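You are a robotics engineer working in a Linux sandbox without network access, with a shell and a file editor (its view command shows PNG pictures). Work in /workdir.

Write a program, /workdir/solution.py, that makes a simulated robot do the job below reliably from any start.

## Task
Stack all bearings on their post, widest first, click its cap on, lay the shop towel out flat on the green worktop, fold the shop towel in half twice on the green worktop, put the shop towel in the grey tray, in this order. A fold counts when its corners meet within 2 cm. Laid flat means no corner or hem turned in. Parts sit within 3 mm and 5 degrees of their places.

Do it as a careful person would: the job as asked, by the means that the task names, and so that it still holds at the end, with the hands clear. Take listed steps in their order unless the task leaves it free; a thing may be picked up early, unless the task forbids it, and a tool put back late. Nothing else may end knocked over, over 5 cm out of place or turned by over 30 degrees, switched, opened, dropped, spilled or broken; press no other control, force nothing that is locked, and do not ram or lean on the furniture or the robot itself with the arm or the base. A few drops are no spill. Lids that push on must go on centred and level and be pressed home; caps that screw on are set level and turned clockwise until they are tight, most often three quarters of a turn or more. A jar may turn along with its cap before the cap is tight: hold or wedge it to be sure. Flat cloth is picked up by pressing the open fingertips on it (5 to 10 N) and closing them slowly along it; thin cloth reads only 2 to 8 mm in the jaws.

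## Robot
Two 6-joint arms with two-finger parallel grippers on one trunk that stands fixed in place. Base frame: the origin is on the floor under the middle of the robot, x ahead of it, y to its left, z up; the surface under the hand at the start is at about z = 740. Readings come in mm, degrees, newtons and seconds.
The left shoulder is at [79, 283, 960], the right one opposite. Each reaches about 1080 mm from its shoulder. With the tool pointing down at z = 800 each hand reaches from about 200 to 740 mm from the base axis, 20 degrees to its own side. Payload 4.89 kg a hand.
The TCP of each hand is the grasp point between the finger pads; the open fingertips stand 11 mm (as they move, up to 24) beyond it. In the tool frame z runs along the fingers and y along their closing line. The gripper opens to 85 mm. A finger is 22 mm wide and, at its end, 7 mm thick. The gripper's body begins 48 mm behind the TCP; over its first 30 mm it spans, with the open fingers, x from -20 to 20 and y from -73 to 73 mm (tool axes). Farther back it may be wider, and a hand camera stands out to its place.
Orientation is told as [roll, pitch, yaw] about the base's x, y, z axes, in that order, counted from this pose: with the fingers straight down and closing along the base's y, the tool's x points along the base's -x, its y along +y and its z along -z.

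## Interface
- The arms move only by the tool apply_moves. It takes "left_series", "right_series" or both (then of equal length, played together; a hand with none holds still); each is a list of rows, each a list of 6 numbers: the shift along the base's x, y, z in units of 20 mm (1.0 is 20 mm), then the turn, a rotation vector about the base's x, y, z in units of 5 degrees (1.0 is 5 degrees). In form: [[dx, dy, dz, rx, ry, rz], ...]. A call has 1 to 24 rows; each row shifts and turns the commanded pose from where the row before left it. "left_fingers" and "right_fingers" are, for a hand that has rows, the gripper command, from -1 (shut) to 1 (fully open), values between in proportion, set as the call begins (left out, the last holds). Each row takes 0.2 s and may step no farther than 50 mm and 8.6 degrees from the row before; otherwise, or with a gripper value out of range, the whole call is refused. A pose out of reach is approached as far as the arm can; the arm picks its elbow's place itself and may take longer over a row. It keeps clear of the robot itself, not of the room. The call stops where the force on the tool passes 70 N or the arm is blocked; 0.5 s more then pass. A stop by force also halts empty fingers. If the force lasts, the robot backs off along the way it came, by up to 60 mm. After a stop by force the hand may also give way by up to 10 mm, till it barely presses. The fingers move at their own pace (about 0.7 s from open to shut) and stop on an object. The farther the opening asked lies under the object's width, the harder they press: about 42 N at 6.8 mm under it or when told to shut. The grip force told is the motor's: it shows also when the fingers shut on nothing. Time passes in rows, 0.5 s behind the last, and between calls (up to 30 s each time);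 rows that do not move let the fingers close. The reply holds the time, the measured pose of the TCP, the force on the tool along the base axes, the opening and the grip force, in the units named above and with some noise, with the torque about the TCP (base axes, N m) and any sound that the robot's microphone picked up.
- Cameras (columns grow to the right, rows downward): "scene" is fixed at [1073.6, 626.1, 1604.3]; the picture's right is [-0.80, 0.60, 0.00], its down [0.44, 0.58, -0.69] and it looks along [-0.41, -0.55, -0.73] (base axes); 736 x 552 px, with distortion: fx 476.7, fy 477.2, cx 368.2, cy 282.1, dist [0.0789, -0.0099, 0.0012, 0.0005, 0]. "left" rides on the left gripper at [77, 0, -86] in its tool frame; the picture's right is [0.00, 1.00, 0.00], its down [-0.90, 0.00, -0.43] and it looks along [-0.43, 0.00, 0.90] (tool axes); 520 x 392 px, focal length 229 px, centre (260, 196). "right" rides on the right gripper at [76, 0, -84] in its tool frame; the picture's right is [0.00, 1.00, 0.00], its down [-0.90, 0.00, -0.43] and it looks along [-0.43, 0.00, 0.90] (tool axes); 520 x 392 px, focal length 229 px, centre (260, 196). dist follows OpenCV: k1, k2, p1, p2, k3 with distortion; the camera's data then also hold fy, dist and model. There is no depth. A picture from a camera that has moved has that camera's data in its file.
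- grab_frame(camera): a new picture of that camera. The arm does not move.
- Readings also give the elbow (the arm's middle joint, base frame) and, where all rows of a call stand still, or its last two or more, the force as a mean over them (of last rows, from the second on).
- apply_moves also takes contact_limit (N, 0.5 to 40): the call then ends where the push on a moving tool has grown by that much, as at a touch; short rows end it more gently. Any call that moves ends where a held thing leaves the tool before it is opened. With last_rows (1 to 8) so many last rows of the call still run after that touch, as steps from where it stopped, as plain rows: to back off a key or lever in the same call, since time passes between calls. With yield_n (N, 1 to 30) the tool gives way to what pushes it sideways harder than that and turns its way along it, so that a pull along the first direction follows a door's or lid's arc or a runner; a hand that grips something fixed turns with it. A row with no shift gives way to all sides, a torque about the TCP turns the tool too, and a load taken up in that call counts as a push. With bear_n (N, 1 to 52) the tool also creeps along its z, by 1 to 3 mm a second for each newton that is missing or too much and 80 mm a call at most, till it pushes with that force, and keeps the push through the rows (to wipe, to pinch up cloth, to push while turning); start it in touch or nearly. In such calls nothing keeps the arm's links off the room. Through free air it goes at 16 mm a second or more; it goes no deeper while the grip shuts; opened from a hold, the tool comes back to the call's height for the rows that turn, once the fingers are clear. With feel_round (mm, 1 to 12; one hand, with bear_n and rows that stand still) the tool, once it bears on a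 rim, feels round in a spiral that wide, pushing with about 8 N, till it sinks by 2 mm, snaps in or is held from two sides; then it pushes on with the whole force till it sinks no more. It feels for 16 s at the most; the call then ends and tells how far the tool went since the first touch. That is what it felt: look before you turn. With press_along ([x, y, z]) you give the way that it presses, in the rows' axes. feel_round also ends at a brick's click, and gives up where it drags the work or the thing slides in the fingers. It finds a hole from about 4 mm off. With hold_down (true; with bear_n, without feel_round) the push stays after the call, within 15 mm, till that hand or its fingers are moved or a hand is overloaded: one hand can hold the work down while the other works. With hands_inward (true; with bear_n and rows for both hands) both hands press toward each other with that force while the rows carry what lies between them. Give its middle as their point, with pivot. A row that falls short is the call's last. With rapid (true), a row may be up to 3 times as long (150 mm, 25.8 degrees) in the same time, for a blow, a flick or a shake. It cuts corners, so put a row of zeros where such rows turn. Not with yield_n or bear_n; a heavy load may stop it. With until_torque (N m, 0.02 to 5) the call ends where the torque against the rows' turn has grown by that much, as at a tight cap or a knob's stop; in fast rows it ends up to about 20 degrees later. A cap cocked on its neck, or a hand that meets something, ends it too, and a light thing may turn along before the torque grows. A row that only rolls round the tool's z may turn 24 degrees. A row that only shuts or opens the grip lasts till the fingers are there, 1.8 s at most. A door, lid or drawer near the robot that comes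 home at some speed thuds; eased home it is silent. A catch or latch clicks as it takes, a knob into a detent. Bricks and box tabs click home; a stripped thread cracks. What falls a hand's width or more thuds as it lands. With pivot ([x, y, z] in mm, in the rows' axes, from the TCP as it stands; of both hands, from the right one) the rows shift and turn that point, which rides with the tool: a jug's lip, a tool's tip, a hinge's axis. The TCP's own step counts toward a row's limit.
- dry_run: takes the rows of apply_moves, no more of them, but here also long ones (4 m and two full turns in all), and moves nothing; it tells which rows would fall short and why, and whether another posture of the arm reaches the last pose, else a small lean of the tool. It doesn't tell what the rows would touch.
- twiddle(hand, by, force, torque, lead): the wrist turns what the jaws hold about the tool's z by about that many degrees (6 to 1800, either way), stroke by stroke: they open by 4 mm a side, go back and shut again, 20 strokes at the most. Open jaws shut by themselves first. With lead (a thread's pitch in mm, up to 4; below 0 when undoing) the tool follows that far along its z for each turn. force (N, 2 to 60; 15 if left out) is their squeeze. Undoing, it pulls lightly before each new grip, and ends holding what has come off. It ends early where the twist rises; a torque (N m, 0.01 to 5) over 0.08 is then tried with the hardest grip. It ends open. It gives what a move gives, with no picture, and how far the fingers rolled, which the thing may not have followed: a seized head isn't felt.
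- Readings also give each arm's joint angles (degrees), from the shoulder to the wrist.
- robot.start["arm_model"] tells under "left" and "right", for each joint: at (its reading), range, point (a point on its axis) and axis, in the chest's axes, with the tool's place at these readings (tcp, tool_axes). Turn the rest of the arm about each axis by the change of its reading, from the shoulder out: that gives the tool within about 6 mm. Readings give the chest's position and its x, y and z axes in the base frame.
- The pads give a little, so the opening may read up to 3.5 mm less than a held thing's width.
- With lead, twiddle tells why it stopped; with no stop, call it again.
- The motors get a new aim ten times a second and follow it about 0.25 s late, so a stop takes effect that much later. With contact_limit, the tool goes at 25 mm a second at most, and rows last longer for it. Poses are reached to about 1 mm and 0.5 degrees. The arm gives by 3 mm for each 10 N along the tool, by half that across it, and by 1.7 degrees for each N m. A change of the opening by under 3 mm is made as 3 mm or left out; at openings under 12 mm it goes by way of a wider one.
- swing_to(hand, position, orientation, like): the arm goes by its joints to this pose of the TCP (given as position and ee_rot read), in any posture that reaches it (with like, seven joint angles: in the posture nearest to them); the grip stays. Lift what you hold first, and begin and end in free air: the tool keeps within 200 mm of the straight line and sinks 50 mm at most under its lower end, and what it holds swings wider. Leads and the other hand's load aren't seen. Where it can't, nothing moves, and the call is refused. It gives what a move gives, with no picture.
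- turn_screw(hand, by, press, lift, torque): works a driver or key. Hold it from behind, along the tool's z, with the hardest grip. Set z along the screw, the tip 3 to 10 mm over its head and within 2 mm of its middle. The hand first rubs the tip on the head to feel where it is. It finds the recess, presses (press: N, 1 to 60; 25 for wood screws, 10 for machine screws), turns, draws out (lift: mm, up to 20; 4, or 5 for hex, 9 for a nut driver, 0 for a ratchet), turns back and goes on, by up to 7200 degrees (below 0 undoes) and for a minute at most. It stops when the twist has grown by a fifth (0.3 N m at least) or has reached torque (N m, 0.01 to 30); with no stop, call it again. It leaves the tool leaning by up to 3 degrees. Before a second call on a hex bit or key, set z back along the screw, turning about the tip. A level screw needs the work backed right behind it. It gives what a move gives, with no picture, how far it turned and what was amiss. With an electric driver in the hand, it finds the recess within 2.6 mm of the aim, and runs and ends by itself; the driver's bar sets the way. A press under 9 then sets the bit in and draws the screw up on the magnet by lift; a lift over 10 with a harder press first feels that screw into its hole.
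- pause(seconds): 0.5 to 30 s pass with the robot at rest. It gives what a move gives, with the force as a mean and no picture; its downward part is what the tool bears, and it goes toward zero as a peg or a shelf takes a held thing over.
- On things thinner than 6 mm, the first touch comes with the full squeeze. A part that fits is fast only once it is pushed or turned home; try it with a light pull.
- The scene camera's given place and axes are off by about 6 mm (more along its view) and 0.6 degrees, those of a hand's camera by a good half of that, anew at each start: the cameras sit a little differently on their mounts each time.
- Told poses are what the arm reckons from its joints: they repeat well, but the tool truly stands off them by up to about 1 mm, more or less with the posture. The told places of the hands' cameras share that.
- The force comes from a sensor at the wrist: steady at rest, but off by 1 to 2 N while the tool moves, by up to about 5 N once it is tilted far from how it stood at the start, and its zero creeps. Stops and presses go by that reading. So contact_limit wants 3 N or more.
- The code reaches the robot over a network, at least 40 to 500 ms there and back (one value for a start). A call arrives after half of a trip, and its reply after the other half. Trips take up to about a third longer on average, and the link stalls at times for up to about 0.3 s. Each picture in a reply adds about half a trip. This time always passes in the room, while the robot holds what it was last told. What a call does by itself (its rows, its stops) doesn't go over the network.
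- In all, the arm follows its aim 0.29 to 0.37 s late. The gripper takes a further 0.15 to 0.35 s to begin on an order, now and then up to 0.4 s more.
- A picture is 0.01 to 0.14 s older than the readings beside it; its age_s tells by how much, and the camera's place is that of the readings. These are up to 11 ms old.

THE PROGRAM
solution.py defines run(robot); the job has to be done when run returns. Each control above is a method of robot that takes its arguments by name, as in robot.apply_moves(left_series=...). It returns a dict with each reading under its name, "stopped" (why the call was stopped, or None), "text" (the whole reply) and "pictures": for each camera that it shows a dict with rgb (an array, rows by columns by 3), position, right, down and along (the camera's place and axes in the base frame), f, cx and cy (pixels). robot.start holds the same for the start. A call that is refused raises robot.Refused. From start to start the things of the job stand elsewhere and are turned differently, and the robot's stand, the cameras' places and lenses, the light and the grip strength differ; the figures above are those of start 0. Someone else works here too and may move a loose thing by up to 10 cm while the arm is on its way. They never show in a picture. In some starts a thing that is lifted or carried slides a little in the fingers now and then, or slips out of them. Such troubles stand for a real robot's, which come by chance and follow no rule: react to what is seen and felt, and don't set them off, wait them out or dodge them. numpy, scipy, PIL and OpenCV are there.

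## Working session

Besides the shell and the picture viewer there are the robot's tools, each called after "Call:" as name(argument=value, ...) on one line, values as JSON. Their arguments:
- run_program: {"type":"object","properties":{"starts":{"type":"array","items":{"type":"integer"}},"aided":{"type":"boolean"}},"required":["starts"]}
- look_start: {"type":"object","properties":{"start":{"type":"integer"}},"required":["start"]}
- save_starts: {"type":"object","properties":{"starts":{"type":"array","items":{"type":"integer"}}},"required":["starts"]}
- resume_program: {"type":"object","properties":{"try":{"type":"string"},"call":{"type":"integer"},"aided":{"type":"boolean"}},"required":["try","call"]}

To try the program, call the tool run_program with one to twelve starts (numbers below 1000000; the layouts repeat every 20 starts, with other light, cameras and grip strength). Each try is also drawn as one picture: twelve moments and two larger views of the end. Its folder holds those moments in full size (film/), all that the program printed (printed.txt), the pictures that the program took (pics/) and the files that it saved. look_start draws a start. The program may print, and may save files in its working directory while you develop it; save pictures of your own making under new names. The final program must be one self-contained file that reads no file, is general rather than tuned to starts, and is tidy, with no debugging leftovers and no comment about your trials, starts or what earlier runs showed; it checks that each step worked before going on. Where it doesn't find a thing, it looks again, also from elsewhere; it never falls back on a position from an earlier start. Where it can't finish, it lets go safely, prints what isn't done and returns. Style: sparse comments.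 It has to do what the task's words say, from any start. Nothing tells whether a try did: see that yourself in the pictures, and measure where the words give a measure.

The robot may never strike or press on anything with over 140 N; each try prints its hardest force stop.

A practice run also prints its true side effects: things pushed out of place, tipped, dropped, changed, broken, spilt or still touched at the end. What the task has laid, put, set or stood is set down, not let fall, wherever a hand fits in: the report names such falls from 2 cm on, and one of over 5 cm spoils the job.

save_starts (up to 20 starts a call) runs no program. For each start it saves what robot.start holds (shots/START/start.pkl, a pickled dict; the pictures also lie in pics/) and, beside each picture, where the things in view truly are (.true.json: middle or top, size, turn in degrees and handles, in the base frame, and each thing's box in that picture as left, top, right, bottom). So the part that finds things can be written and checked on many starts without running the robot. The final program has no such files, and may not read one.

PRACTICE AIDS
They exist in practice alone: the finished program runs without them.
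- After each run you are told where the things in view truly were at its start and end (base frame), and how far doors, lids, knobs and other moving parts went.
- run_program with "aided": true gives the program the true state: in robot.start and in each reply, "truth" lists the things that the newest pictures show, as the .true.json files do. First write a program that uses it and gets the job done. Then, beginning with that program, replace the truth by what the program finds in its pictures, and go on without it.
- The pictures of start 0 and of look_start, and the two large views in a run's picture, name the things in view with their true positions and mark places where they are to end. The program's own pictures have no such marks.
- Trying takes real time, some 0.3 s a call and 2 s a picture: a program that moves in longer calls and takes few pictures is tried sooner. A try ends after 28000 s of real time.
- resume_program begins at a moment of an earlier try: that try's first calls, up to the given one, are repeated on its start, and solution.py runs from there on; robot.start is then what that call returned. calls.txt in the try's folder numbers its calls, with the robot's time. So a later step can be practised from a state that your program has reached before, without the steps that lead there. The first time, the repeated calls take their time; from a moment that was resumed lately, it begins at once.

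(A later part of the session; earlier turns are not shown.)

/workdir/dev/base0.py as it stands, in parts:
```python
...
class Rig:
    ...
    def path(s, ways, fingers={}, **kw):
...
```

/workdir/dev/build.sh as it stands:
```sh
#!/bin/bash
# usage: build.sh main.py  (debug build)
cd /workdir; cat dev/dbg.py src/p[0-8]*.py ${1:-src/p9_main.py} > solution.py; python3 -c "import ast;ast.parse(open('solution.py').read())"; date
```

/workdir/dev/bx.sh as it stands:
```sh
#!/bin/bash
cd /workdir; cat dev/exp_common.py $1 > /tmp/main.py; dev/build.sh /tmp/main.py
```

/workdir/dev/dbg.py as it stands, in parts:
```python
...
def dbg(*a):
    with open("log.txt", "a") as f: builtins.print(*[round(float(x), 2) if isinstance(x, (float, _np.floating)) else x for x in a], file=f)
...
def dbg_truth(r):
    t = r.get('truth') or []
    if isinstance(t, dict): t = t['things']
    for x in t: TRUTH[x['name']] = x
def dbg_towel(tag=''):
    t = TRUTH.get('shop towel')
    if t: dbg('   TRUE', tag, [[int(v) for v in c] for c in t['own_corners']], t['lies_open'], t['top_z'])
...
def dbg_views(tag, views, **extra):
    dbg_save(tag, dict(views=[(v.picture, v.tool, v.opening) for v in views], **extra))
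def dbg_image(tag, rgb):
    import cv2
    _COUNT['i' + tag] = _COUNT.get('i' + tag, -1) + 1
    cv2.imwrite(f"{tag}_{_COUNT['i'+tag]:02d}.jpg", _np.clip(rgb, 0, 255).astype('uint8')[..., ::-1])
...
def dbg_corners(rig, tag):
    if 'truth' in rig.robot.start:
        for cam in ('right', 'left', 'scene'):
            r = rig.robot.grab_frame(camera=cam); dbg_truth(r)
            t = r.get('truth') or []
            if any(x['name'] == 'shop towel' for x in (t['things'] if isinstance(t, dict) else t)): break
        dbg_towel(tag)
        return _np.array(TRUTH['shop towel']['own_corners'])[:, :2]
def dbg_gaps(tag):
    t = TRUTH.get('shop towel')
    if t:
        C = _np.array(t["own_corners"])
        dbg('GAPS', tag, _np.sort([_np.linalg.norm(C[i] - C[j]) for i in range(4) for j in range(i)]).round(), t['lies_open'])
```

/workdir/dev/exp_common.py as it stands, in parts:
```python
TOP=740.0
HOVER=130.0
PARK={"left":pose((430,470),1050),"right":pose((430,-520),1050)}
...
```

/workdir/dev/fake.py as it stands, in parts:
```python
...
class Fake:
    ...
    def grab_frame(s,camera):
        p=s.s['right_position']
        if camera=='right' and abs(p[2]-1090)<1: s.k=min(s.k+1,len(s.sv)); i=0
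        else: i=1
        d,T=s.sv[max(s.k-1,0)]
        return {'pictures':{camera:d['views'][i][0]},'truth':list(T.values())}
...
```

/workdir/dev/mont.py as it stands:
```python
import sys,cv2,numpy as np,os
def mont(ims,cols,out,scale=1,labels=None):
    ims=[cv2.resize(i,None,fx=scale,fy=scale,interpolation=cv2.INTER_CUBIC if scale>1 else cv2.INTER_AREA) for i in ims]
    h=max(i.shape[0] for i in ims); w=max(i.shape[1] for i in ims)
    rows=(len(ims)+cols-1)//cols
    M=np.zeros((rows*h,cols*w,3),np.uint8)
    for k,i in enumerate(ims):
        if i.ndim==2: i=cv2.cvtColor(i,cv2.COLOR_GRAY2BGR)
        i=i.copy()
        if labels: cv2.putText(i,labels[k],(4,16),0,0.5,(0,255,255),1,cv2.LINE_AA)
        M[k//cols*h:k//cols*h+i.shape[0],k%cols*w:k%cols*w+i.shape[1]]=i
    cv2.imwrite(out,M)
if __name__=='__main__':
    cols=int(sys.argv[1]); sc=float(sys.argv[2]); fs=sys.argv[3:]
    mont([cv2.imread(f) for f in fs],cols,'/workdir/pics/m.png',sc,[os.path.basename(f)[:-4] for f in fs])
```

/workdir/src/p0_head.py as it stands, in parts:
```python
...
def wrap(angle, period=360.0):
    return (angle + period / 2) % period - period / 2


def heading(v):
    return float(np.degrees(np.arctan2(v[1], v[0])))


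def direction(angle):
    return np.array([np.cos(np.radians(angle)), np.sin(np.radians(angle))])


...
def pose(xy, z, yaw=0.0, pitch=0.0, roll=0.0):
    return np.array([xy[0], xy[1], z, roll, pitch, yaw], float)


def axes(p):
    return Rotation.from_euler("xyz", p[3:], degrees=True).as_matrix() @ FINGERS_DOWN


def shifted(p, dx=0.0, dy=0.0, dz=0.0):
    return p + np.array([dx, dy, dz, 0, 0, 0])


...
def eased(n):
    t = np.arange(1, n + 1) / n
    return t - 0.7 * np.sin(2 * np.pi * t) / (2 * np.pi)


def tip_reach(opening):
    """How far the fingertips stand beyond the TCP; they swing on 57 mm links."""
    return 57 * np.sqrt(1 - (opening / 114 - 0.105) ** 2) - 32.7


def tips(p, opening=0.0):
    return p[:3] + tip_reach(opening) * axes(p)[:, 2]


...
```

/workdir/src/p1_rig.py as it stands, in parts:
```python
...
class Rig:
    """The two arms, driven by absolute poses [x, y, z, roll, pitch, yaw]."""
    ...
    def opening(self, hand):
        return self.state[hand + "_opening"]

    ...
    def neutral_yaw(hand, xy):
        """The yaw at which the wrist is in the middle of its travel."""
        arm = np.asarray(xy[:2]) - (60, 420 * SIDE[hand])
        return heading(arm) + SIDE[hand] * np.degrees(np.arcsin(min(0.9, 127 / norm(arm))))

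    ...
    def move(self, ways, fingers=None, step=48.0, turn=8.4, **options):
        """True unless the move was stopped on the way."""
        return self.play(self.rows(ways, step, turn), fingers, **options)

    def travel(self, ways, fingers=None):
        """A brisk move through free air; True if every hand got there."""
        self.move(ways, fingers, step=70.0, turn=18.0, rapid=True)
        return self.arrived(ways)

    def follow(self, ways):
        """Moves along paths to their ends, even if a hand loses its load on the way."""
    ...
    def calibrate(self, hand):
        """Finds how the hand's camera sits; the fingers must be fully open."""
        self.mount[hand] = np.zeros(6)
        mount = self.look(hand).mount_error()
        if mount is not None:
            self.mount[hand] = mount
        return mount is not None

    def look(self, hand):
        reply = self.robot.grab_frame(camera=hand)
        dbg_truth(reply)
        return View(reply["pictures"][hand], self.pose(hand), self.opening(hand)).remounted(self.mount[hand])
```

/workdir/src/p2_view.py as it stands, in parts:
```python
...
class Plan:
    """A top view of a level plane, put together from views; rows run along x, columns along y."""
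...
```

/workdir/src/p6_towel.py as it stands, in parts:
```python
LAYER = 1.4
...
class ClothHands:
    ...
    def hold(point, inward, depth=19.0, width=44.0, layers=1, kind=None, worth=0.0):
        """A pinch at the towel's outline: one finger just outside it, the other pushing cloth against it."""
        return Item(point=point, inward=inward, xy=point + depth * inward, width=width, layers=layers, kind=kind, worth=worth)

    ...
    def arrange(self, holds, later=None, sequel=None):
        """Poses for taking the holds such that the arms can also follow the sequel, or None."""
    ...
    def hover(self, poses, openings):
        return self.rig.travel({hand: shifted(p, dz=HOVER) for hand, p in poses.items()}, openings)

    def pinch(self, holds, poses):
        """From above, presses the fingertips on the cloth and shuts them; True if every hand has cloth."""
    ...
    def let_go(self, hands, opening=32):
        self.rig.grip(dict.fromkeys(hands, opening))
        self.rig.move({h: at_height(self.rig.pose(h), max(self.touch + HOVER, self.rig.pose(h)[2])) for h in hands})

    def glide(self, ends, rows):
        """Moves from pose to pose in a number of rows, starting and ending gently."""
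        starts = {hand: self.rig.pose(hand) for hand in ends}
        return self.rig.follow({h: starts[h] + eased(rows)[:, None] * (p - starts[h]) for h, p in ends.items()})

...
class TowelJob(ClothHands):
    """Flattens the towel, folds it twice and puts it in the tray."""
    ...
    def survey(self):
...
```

View /workdir/pics/m.png

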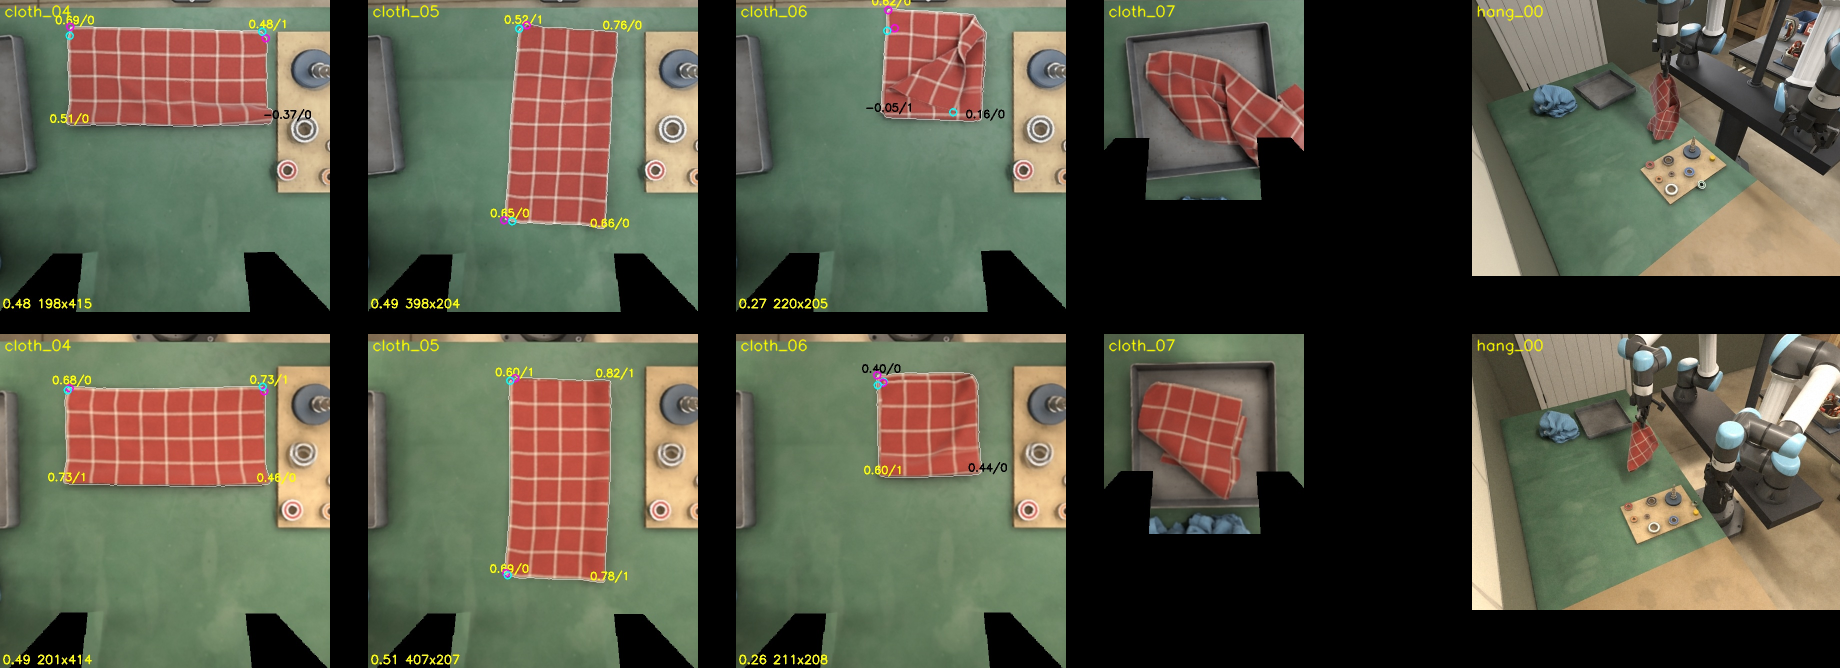

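```bash
cd /workdir
grep -n "survey" runs/013_start16/log.txt | tail -2 | cut -c1-100; grep -E "^1(1[5-9]|2[0-9]|3[0-2]) " runs/013_start16/calls.txt | tr '\n' ';'
cat > dev/m13.py <<'E'
MODE='spine'
def shove(job, centre, goal, angle, layers, hand='right', span=70, along=0.0):
    rig = job.rig; low = TOP + tip_reach(span) + layers * LAYER - 1.5
    mid = rig.neutral_yaw(hand, (centre + goal) / 2) - angle / 2
    yaw = mid + wrap(along - mid, 90)
    at = lambda t, z: pose(centre + t * (goal - centre), z, yaw + t * angle)
    rig.travel({'left': PARK['left'], hand: at(0, low + HOVER)}, {hand: span})
    rig.move({hand: [at(0, low + dz) for dz in (40, 10, 0)]}, step=24)
    rig.follow({hand: [at(t, low) for t in eased(20)]})
    rig.move({hand: [at(1, low + 20), at(1, low + HOVER)]})
def look_tray(job):
    rig, tc = job.rig, job.bench.tc
    rig.travel({'right': pose(tc + (30, 0), 1000, 0, 15)}, {'right': 85}); v = rig.look('right'); dbg_views('tray', [v], mount=rig.mount); dbg_towel('tray'); dbg_gaps('tray')
    dbg_image('cloth', Plan([v], tc - 200, tc + 200, 750).rgb)
def peek(job, tag):
    dbg_corners(job.rig, tag); dbg_gaps(tag); dbg('   tips', tips(job.rig.pose('right')), job.rig.opening('right'))
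    dbg_image('hang', job.rig.robot.grab_frame(camera='scene')['pictures']['scene']['rgb'])
def run(robot):
    dbg_truth(robot.start)
    rig = Rig(robot)
    rig.calibrate('right')
    tc, ty, W = np.array([588., -474]), 1.0, np.array([747., -110])
    bench = Item(front=W[0] - 394, spot=np.array([622., -60]), clear=lambda p, w: True, tc=tc, ty=ty)
    job = TowelJob(rig, bench)
    cloth = job.survey(); dbg_gaps('stack')
    d = direction(ty - 90)
    if MODE in ('spine', 'deep', 'ridge'):
        shove(job, cloth.box.centre, tc - 262 * d, wrap(heading(d) - heading(cloth.box.axes[0])), 4, along=heading(cloth.box.axes[0]))
        cloth = job.survey(); dbg_gaps('staged')
        a, b = cloth.frame[0], cloth.frame[3]
        edge = (a.tip + b.tip) / 2; inward = -d
        h = {'spine': job.hold(edge, inward, 20, 50, 4), 'deep': job.hold(edge, inward, 36, 80, 5), 'ridge': job.hold(edge, inward, 60, 70, 0.6)}[MODE]
        P = job.arrange({'right': h}); p = P['right']
        job.hover(P, {'right': h.width}); job.pinch({'right': h}, P); peek(job, 'pinched')
        job.glide({'right': shifted(p, dz=75)}, 5); peek(job, 'lifted')
        end = tc + d * (112 - (30 if MODE == 'ridge' else 0))
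        job.glide({'right': pose(tc - 40 * d, job.touch + 75, p[5])}, 10); peek(job, 'half')
        job.glide({'right': pose(end, job.touch + 16, p[5])}, 12); peek(job, 'in')
        job.let_go(['right'], 36)
    look_tray(job)
E
bash dev/bx.sh dev/m13.py
```

```text
122:   TRUE survey [[415, -95, 741], [428, -82, 746], [430, -83, 741], [435, -94, 741]] 0.26 767.0
123:survey 195.0 0.26 [202. 206. 204. 209.] [ 3.9 11.3  3.2  5.5] [(array([618., -92.]), np.float64(
115 184.1 s grab_frame;116 185.4 s apply_moves;117 185.6 s grab_frame;118 185.9 s grab_frame;119 186.1 s grab_frame;120 187.7 s apply_moves;121 189.2 s apply_moves;122 190.6 s apply_moves;123 193.3 s apply_moves;124 193.4 s grab_frame;125 195.0 s apply_moves;126 195.2 s grab_frame;127 195.6 s dry_run;128 195.8 s grab_frame;129 198.0 s apply_moves;130 199.8 s apply_moves;131 201.9 s apply_moves;132 208.1 s apply_moves;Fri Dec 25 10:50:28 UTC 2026
```

Call:
resume_program(try="013_start16", call=123, aided=true)

```text
start 16: the program ran to its end; ended at 239 s after 34 calls; force stops 0; side effects: none; picture: runs/014_start16/film.png
truly, at the start (base frame, mm): white-sealed bearing middle [622.0, 348.0, 755.0], turned -20.0 degrees; black-sealed bearing middle [574.0, 215.0, 756.0], turned -18.0 degrees; blue-sealed bearing middle [527.0, 352.0, 756.0], turned -138.0 degrees; red-sealed bearing middle [684.0, 196.0, 755.0], turned 12.0 degrees; green-sealed bearing middle [392.0, 306.0, 752.0], turned -8.0 degrees; orange-sealed bearing middle [686.0, 270.0, 754.0], turned -90.0 degrees; brown-sealed bearing middle [626.0, 280.0, 753.0], turned -90.0 degrees; keeper cap middle [416.0, 356.0, 758.0], turned 14.0 degrees; shop towel middle [653.0, -65.0, 761.0], its own corners [[623.0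, -74.0, 741.0], [595.0, -176.0, 745.0], [728.0, -124.0, 741.0], [730.0, 77.0, 741.0]], 24% lying open; green worktop top [747.0, -110.0, 740.0], turned -90.0 degrees; grey tray top [588.0, -474.0, 744.0], turned -89.0 degrees; bearing post middle [473.0, 240.0, 804.0], turned -90.0 degrees; bearing board middle [558.0, 280.0, 744.0], turned -90.0 degrees
truly, at the end (base frame, mm): white-sealed bearing middle [622.0, 348.0, 755.0], turned -20.0 degrees; black-sealed bearing middle [574.0, 215.0, 756.0], turned -18.0 degrees; blue-sealed bearing middle [527.0, 352.0, 756.0], turned -138.0 degrees; red-sealed bearing middle [684.0, 196.0, 755.0], turned 12.0 degrees; green-sealed bearing middle [392.0, 306.0, 752.0], turned -8.0 degrees; orange-sealed bearing middle [686.0, 270.0, 754.0], turned -90.0 degrees; brown-sealed bearing middle [626.0, 280.0, 753.0], turned -90.0 degrees; keeper cap middle [416.0, 356.0, 758.0], turned 14.0 degrees; shop towel middle [569.0, -521.0, 752.0], its own corners [[464.0, -425.0, 745.0], [457.0, -477.0, 745.0], [479.0, -428.0, 745.0], [464.0, -449.0, 745.0]], 24% lying open; green worktop top [747.0, -110.0, 740.0], turned -90.0 degrees; grey tray top [588.0, -486.0, 744.0], turned -89.0 degrees; grey tray middle [588.0, -486.0, 757.0], turned -89.0 degrees; blue t-shirt middle [845.0, -472.0, 784.0], its own corners (two of the hem, then the upper outer ends) [[751.0, -480.0, 743.0], [855.0, -454.0, 742.0], [764.0, -598.0, 752.0], [776.0, -413.0, 741.0]], the middle of its top edge [954.0, -504.0, 744.0], 12% lying open; bearing post middle [473.0, 240.0, 804.0], turned -90.0 degrees; bearing board middle [558.0, 280.0, 744.0], turned -90.0 degrees
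```

```bash
cd /workdir; d=$(ls -d runs/* | tail -1); grep -vE " mv |^survey" $d/log.txt | cut -c1-150; sed -i "s/^MODE=.*/MODE='deep'/" dev/m13.py; bash dev/bx.sh dev/m13.py
```

```text
   TRUE survey [[415, -95, 741], [428, -82, 746], [430, -83, 741], [435, -94, 741]] 0.26 767.0
GAPS stack [ 5. 12. 15. 19. 19. 20.] 0.26
   TRUE survey [[448, -145, 741], [466, -174, 745], [467, -150, 741], [461, -160, 741]] 0.28 769.0
GAPS staged [12. 15. 20. 20. 24. 34.] 0.28
   TRUE pinched [[460, -137, 741], [479, -185, 745], [476, -146, 741], [470, -155, 741]] 0.25 776.0
GAPS pinched [11. 18. 21. 32. 39. 52.] 0.25
   tips [ 649.3 -232.8  750.7] 4.0
   TRUE lifted [[474, -149, 741], [491, -197, 745], [490, -158, 741], [484, -169, 741]] 0.22 836.0
GAPS lifted [13. 18. 22. 29. 39. 51.] 0.22
   tips [ 650.4 -232.3  814.9] 3.6
   TRUE half [[474, -271, 741], [456, -319, 763], [487, -283, 741], [472, -296, 742]] 0.2 836.0
GAPS half [18. 20. 25. 35. 52. 56.] 0.2
   tips [ 586.9 -434.1  815.2] 3.6
   TRUE in [[463, -414, 745], [456, -466, 745], [478, -416, 745], [463, -438, 745]] 0.23 782.0
GAPS in [15. 24. 27. 29. 52. 55.] 0.23
   tips [ 590.4 -586.3  756.3] 4.0
   TRUE tray [[464, -425, 745], [457, -477, 745], [479, -428, 745], [464, -449, 745]] 0.24 780.0
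GAPS tray [15. 24. 26. 29. 52. 54.] 0.24
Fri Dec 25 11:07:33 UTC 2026
```

Call:
resume_program(try="013_start16", call=123, aided=true)

```text
start 16: the program ran to its end; ended at 241 s after 34 calls; force stops 0; side effects: none; picture: runs/015_start16/film.png
truly, at the start (base frame, mm): white-sealed bearing middle [622.0, 348.0, 755.0], turned -20.0 degrees; black-sealed bearing middle [574.0, 215.0, 756.0], turned -18.0 degrees; blue-sealed bearing middle [527.0, 352.0, 756.0], turned -138.0 degrees; red-sealed bearing middle [684.0, 196.0, 755.0], turned 12.0 degrees; green-sealed bearing middle [392.0, 306.0, 752.0], turned -8.0 degrees; orange-sealed bearing middle [686.0, 270.0, 754.0], turned -90.0 degrees; brown-sealed bearing middle [626.0, 280.0, 753.0], turned -90.0 degrees; keeper cap middle [416.0, 356.0, 758.0], turned 14.0 degrees; shop towel middle [653.0, -65.0, 761.0], its own corners [[623.0, -74.0, 741.0], [595.0, -176.0, 745.0], [728.0, -124.0, 741.0], [730.0, 77.0, 741.0]], 24% lying open; green worktop top [747.0, -110.0, 740.0], turned -90.0 degrees; grey tray top [588.0, -474.0, 744.0], turned -89.0 degrees; bearing post middle [473.0, 240.0, 804.0], turned -90.0 degrees; bearing board middle [558.0, 280.0, 744.0], turned -90.0 degrees
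truly, at the end (base frame, mm): white-sealed bearing middle [622.0, 348.0, 755.0], turned -20.0 degrees; black-sealed bearing middle [574.0, 215.0, 756.0], turned -18.0 degrees; blue-sealed bearing middle [527.0, 352.0, 756.0], turned -138.0 degrees; red-sealed bearing middle [684.0, 196.0, 755.0], turned 12.0 degrees; green-sealed bearing middle [392.0, 306.0, 752.0], turned -8.0 degrees; orange-sealed bearing middle [686.0, 270.0, 754.0], turned -90.0 degrees; brown-sealed bearing middle [626.0, 280.0, 753.0], turned -90.0 degrees; keeper cap middle [416.0, 356.0, 758.0], turned 14.0 degrees; shop towel middle [619.0, -526.0, 755.0], its own corners [[521.0, -616.0, 764.0], [547.0, -615.0, 784.0], [537.0, -608.0, 745.0], [543.0, -617.0, 762.0]], 19% lying open; green worktop top [747.0, -110.0, 740.0], turned -90.0 degrees; grey tray top [588.0, -485.0, 744.0], turned -89.0 degrees; grey tray middle [588.0, -485.0, 757.0], turned -89.0 degrees; blue t-shirt middle [845.0, -472.0, 784.0], its own corners (two of the hem, then the upper outer ends) [[751.0, -480.0, 743.0], [855.0, -454.0, 742.0], [764.0, -598.0, 752.0], [776.0, -413.0, 741.0]], the middle of its top edge [954.0, -504.0, 744.0], 12% lying open; bearing post middle [473.0, 240.0, 804.0], turned -90.0 degrees; bearing board middle [558.0, 280.0, 744.0], turned -90.0 degrees
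```

```bash
cd /workdir; d=$(ls -d runs/* | tail -1); grep -vE " mv |^survey" $d/log.txt | cut -c1-150; e=$(ls -d runs/* | tail -2 | head -1); python - <<E
import cv2,glob,sys
sys.path.insert(0,'dev')
from mont import mont
ims=[]
for d in ('$e','$d'):
    ims+=[cv2.resize(cv2.imread(f),(360,360)) for f in sorted(glob.glob(d+'/cloth_*.jpg'))[1:]]
    ims+=[cv2.resize(cv2.imread(f)[100:280,200:380],(360,360),interpolation=cv2.INTER_CUBIC) for f in sorted(glob.glob(d+'/hang*.jpg'))[1:3]]
mont(ims,4,'pics/m.png')
E
```

```text
   TRUE survey [[415, -95, 741], [428, -82, 746], [430, -83, 741], [435, -94, 741]] 0.26 767.0
GAPS stack [ 5. 12. 15. 19. 19. 20.] 0.26
   TRUE survey [[443, -169, 741], [460, -191, 744], [462, -170, 741], [458, -181, 741]] 0.28 769.0
GAPS staged [11. 12. 19. 19. 21. 28.] 0.28
   TRUE pinched [[442, -209, 757], [470, -216, 784], [461, -210, 741], [464, -226, 742]] 0.23 788.0
GAPS pinched [16. 25. 32. 40. 44. 44.] 0.23
   tips [ 511.8 -212.8  750.7] 6.1
   TRUE lifted [[440, -215, 811], [470, -215, 849], [460, -218, 802], [464, -227, 818]] 0.19 852.0
GAPS lifted [19. 22. 28. 34. 48. 48.] 0.19
   tips [ 512.3 -212.   814.9] 6.1
   TRUE half [[516, -434, 811], [545, -434, 848], [537, -448, 803], [540, -447, 822]] 0.16 852.0
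GAPS half [19. 26. 29. 29. 47. 48.] 0.16
   tips [ 587.3 -434.1  815.4] 6.1
   TRUE in [[522, -598, 767], [549, -578, 790], [541, -597, 745], [547, -602, 765]] 0.18 794.0
GAPS in [21. 25. 29. 35. 41. 49.] 0.18
   tips [ 590.5 -585.6  756.4] 6.1
   TRUE tray [[521, -616, 764], [547, -615, 784], [537, -608, 745], [543, -617, 762]] 0.19 799.0
GAPS tray [20. 22. 22. 26. 33. 41.] 0.19
```

View /workdir/pics/m.png

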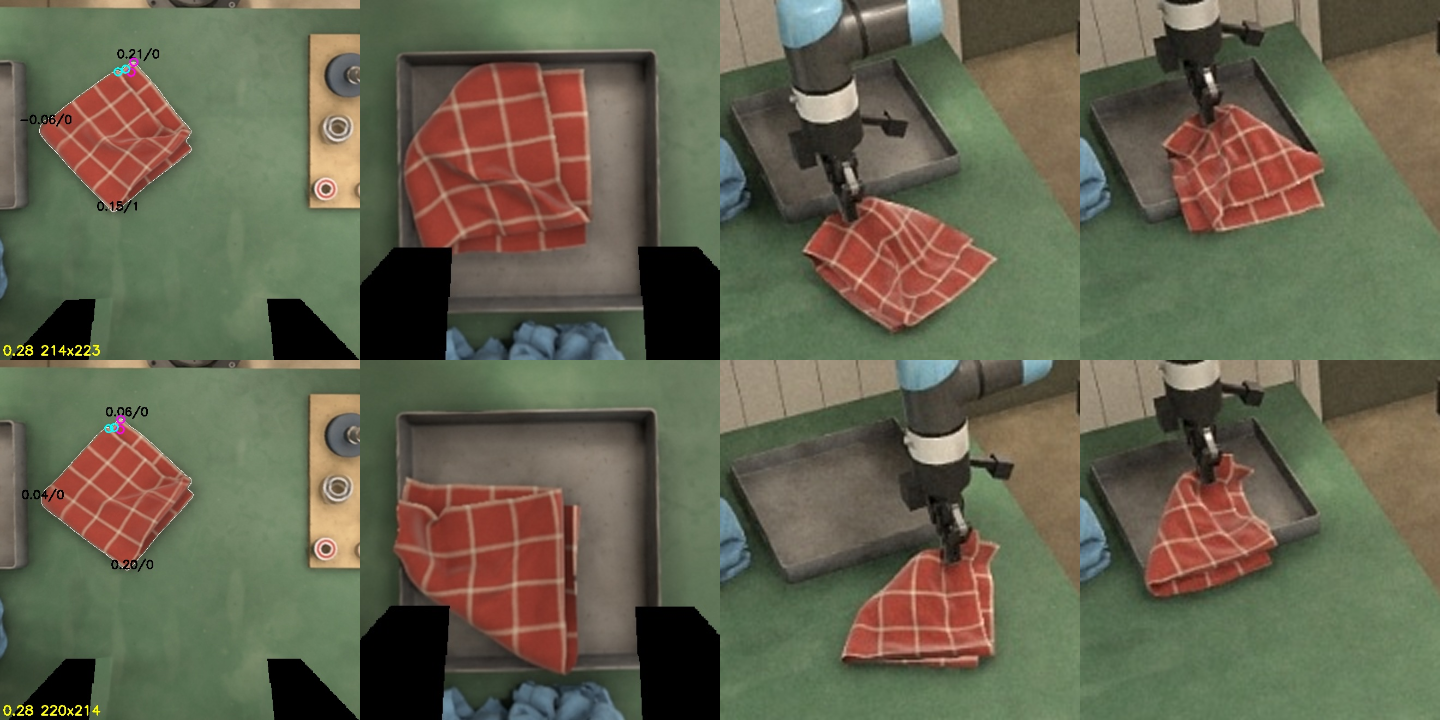

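```bash
cd /workdir; ls; ls src dev; wc -l src/* dev/*.py
```

```text
dev
pics
runs
shots
solution.py
src
start0
dev:
base0.py
build.sh
bx.sh
dbg.py
exp2.py
exp3.py
exp_common.py
fake.py
load.py
m10.py
m11.py
m12.py
m13.py
m8.py
m9.py
main_exp4.py
mont.py
mounts.pkl
old2_p6.py
old_p6.py
t_cal.py
t_cloth.py
t_fing.py
t_frame.py
t_pk.py
t_zoom.py

src:
p0_head.py
p1_rig.py
p2_view.py
p5_cloth.py
p6_towel.py
    88 src/p0_head.py
   127 src/p1_rig.py
   152 src/p2_view.py
   144 src/p5_cloth.py
   351 src/p6_towel.py
    53 dev/base0.py
    61 dev/dbg.py
   107 dev/exp2.py
    29 dev/exp3.py
    24 dev/exp_common.py
    32 dev/fake.py
     6 dev/load.py
    39 dev/m10.py
   102 dev/m11.py
    39 dev/m12.py
    40 dev/m13.py
    21 dev/m8.py
    28 dev/m9.py
    45 dev/main_exp4.py
    15 dev/mont.py
   313 dev/old2_p6.py
   222 dev/old_p6.py
    53 dev/t_cal.py
    10 dev/t_cloth.py
    16 dev/t_fing.py
    14 dev/t_frame.py
     9 dev/t_pk.py
    14 dev/t_zoom.py
  2154 total
```

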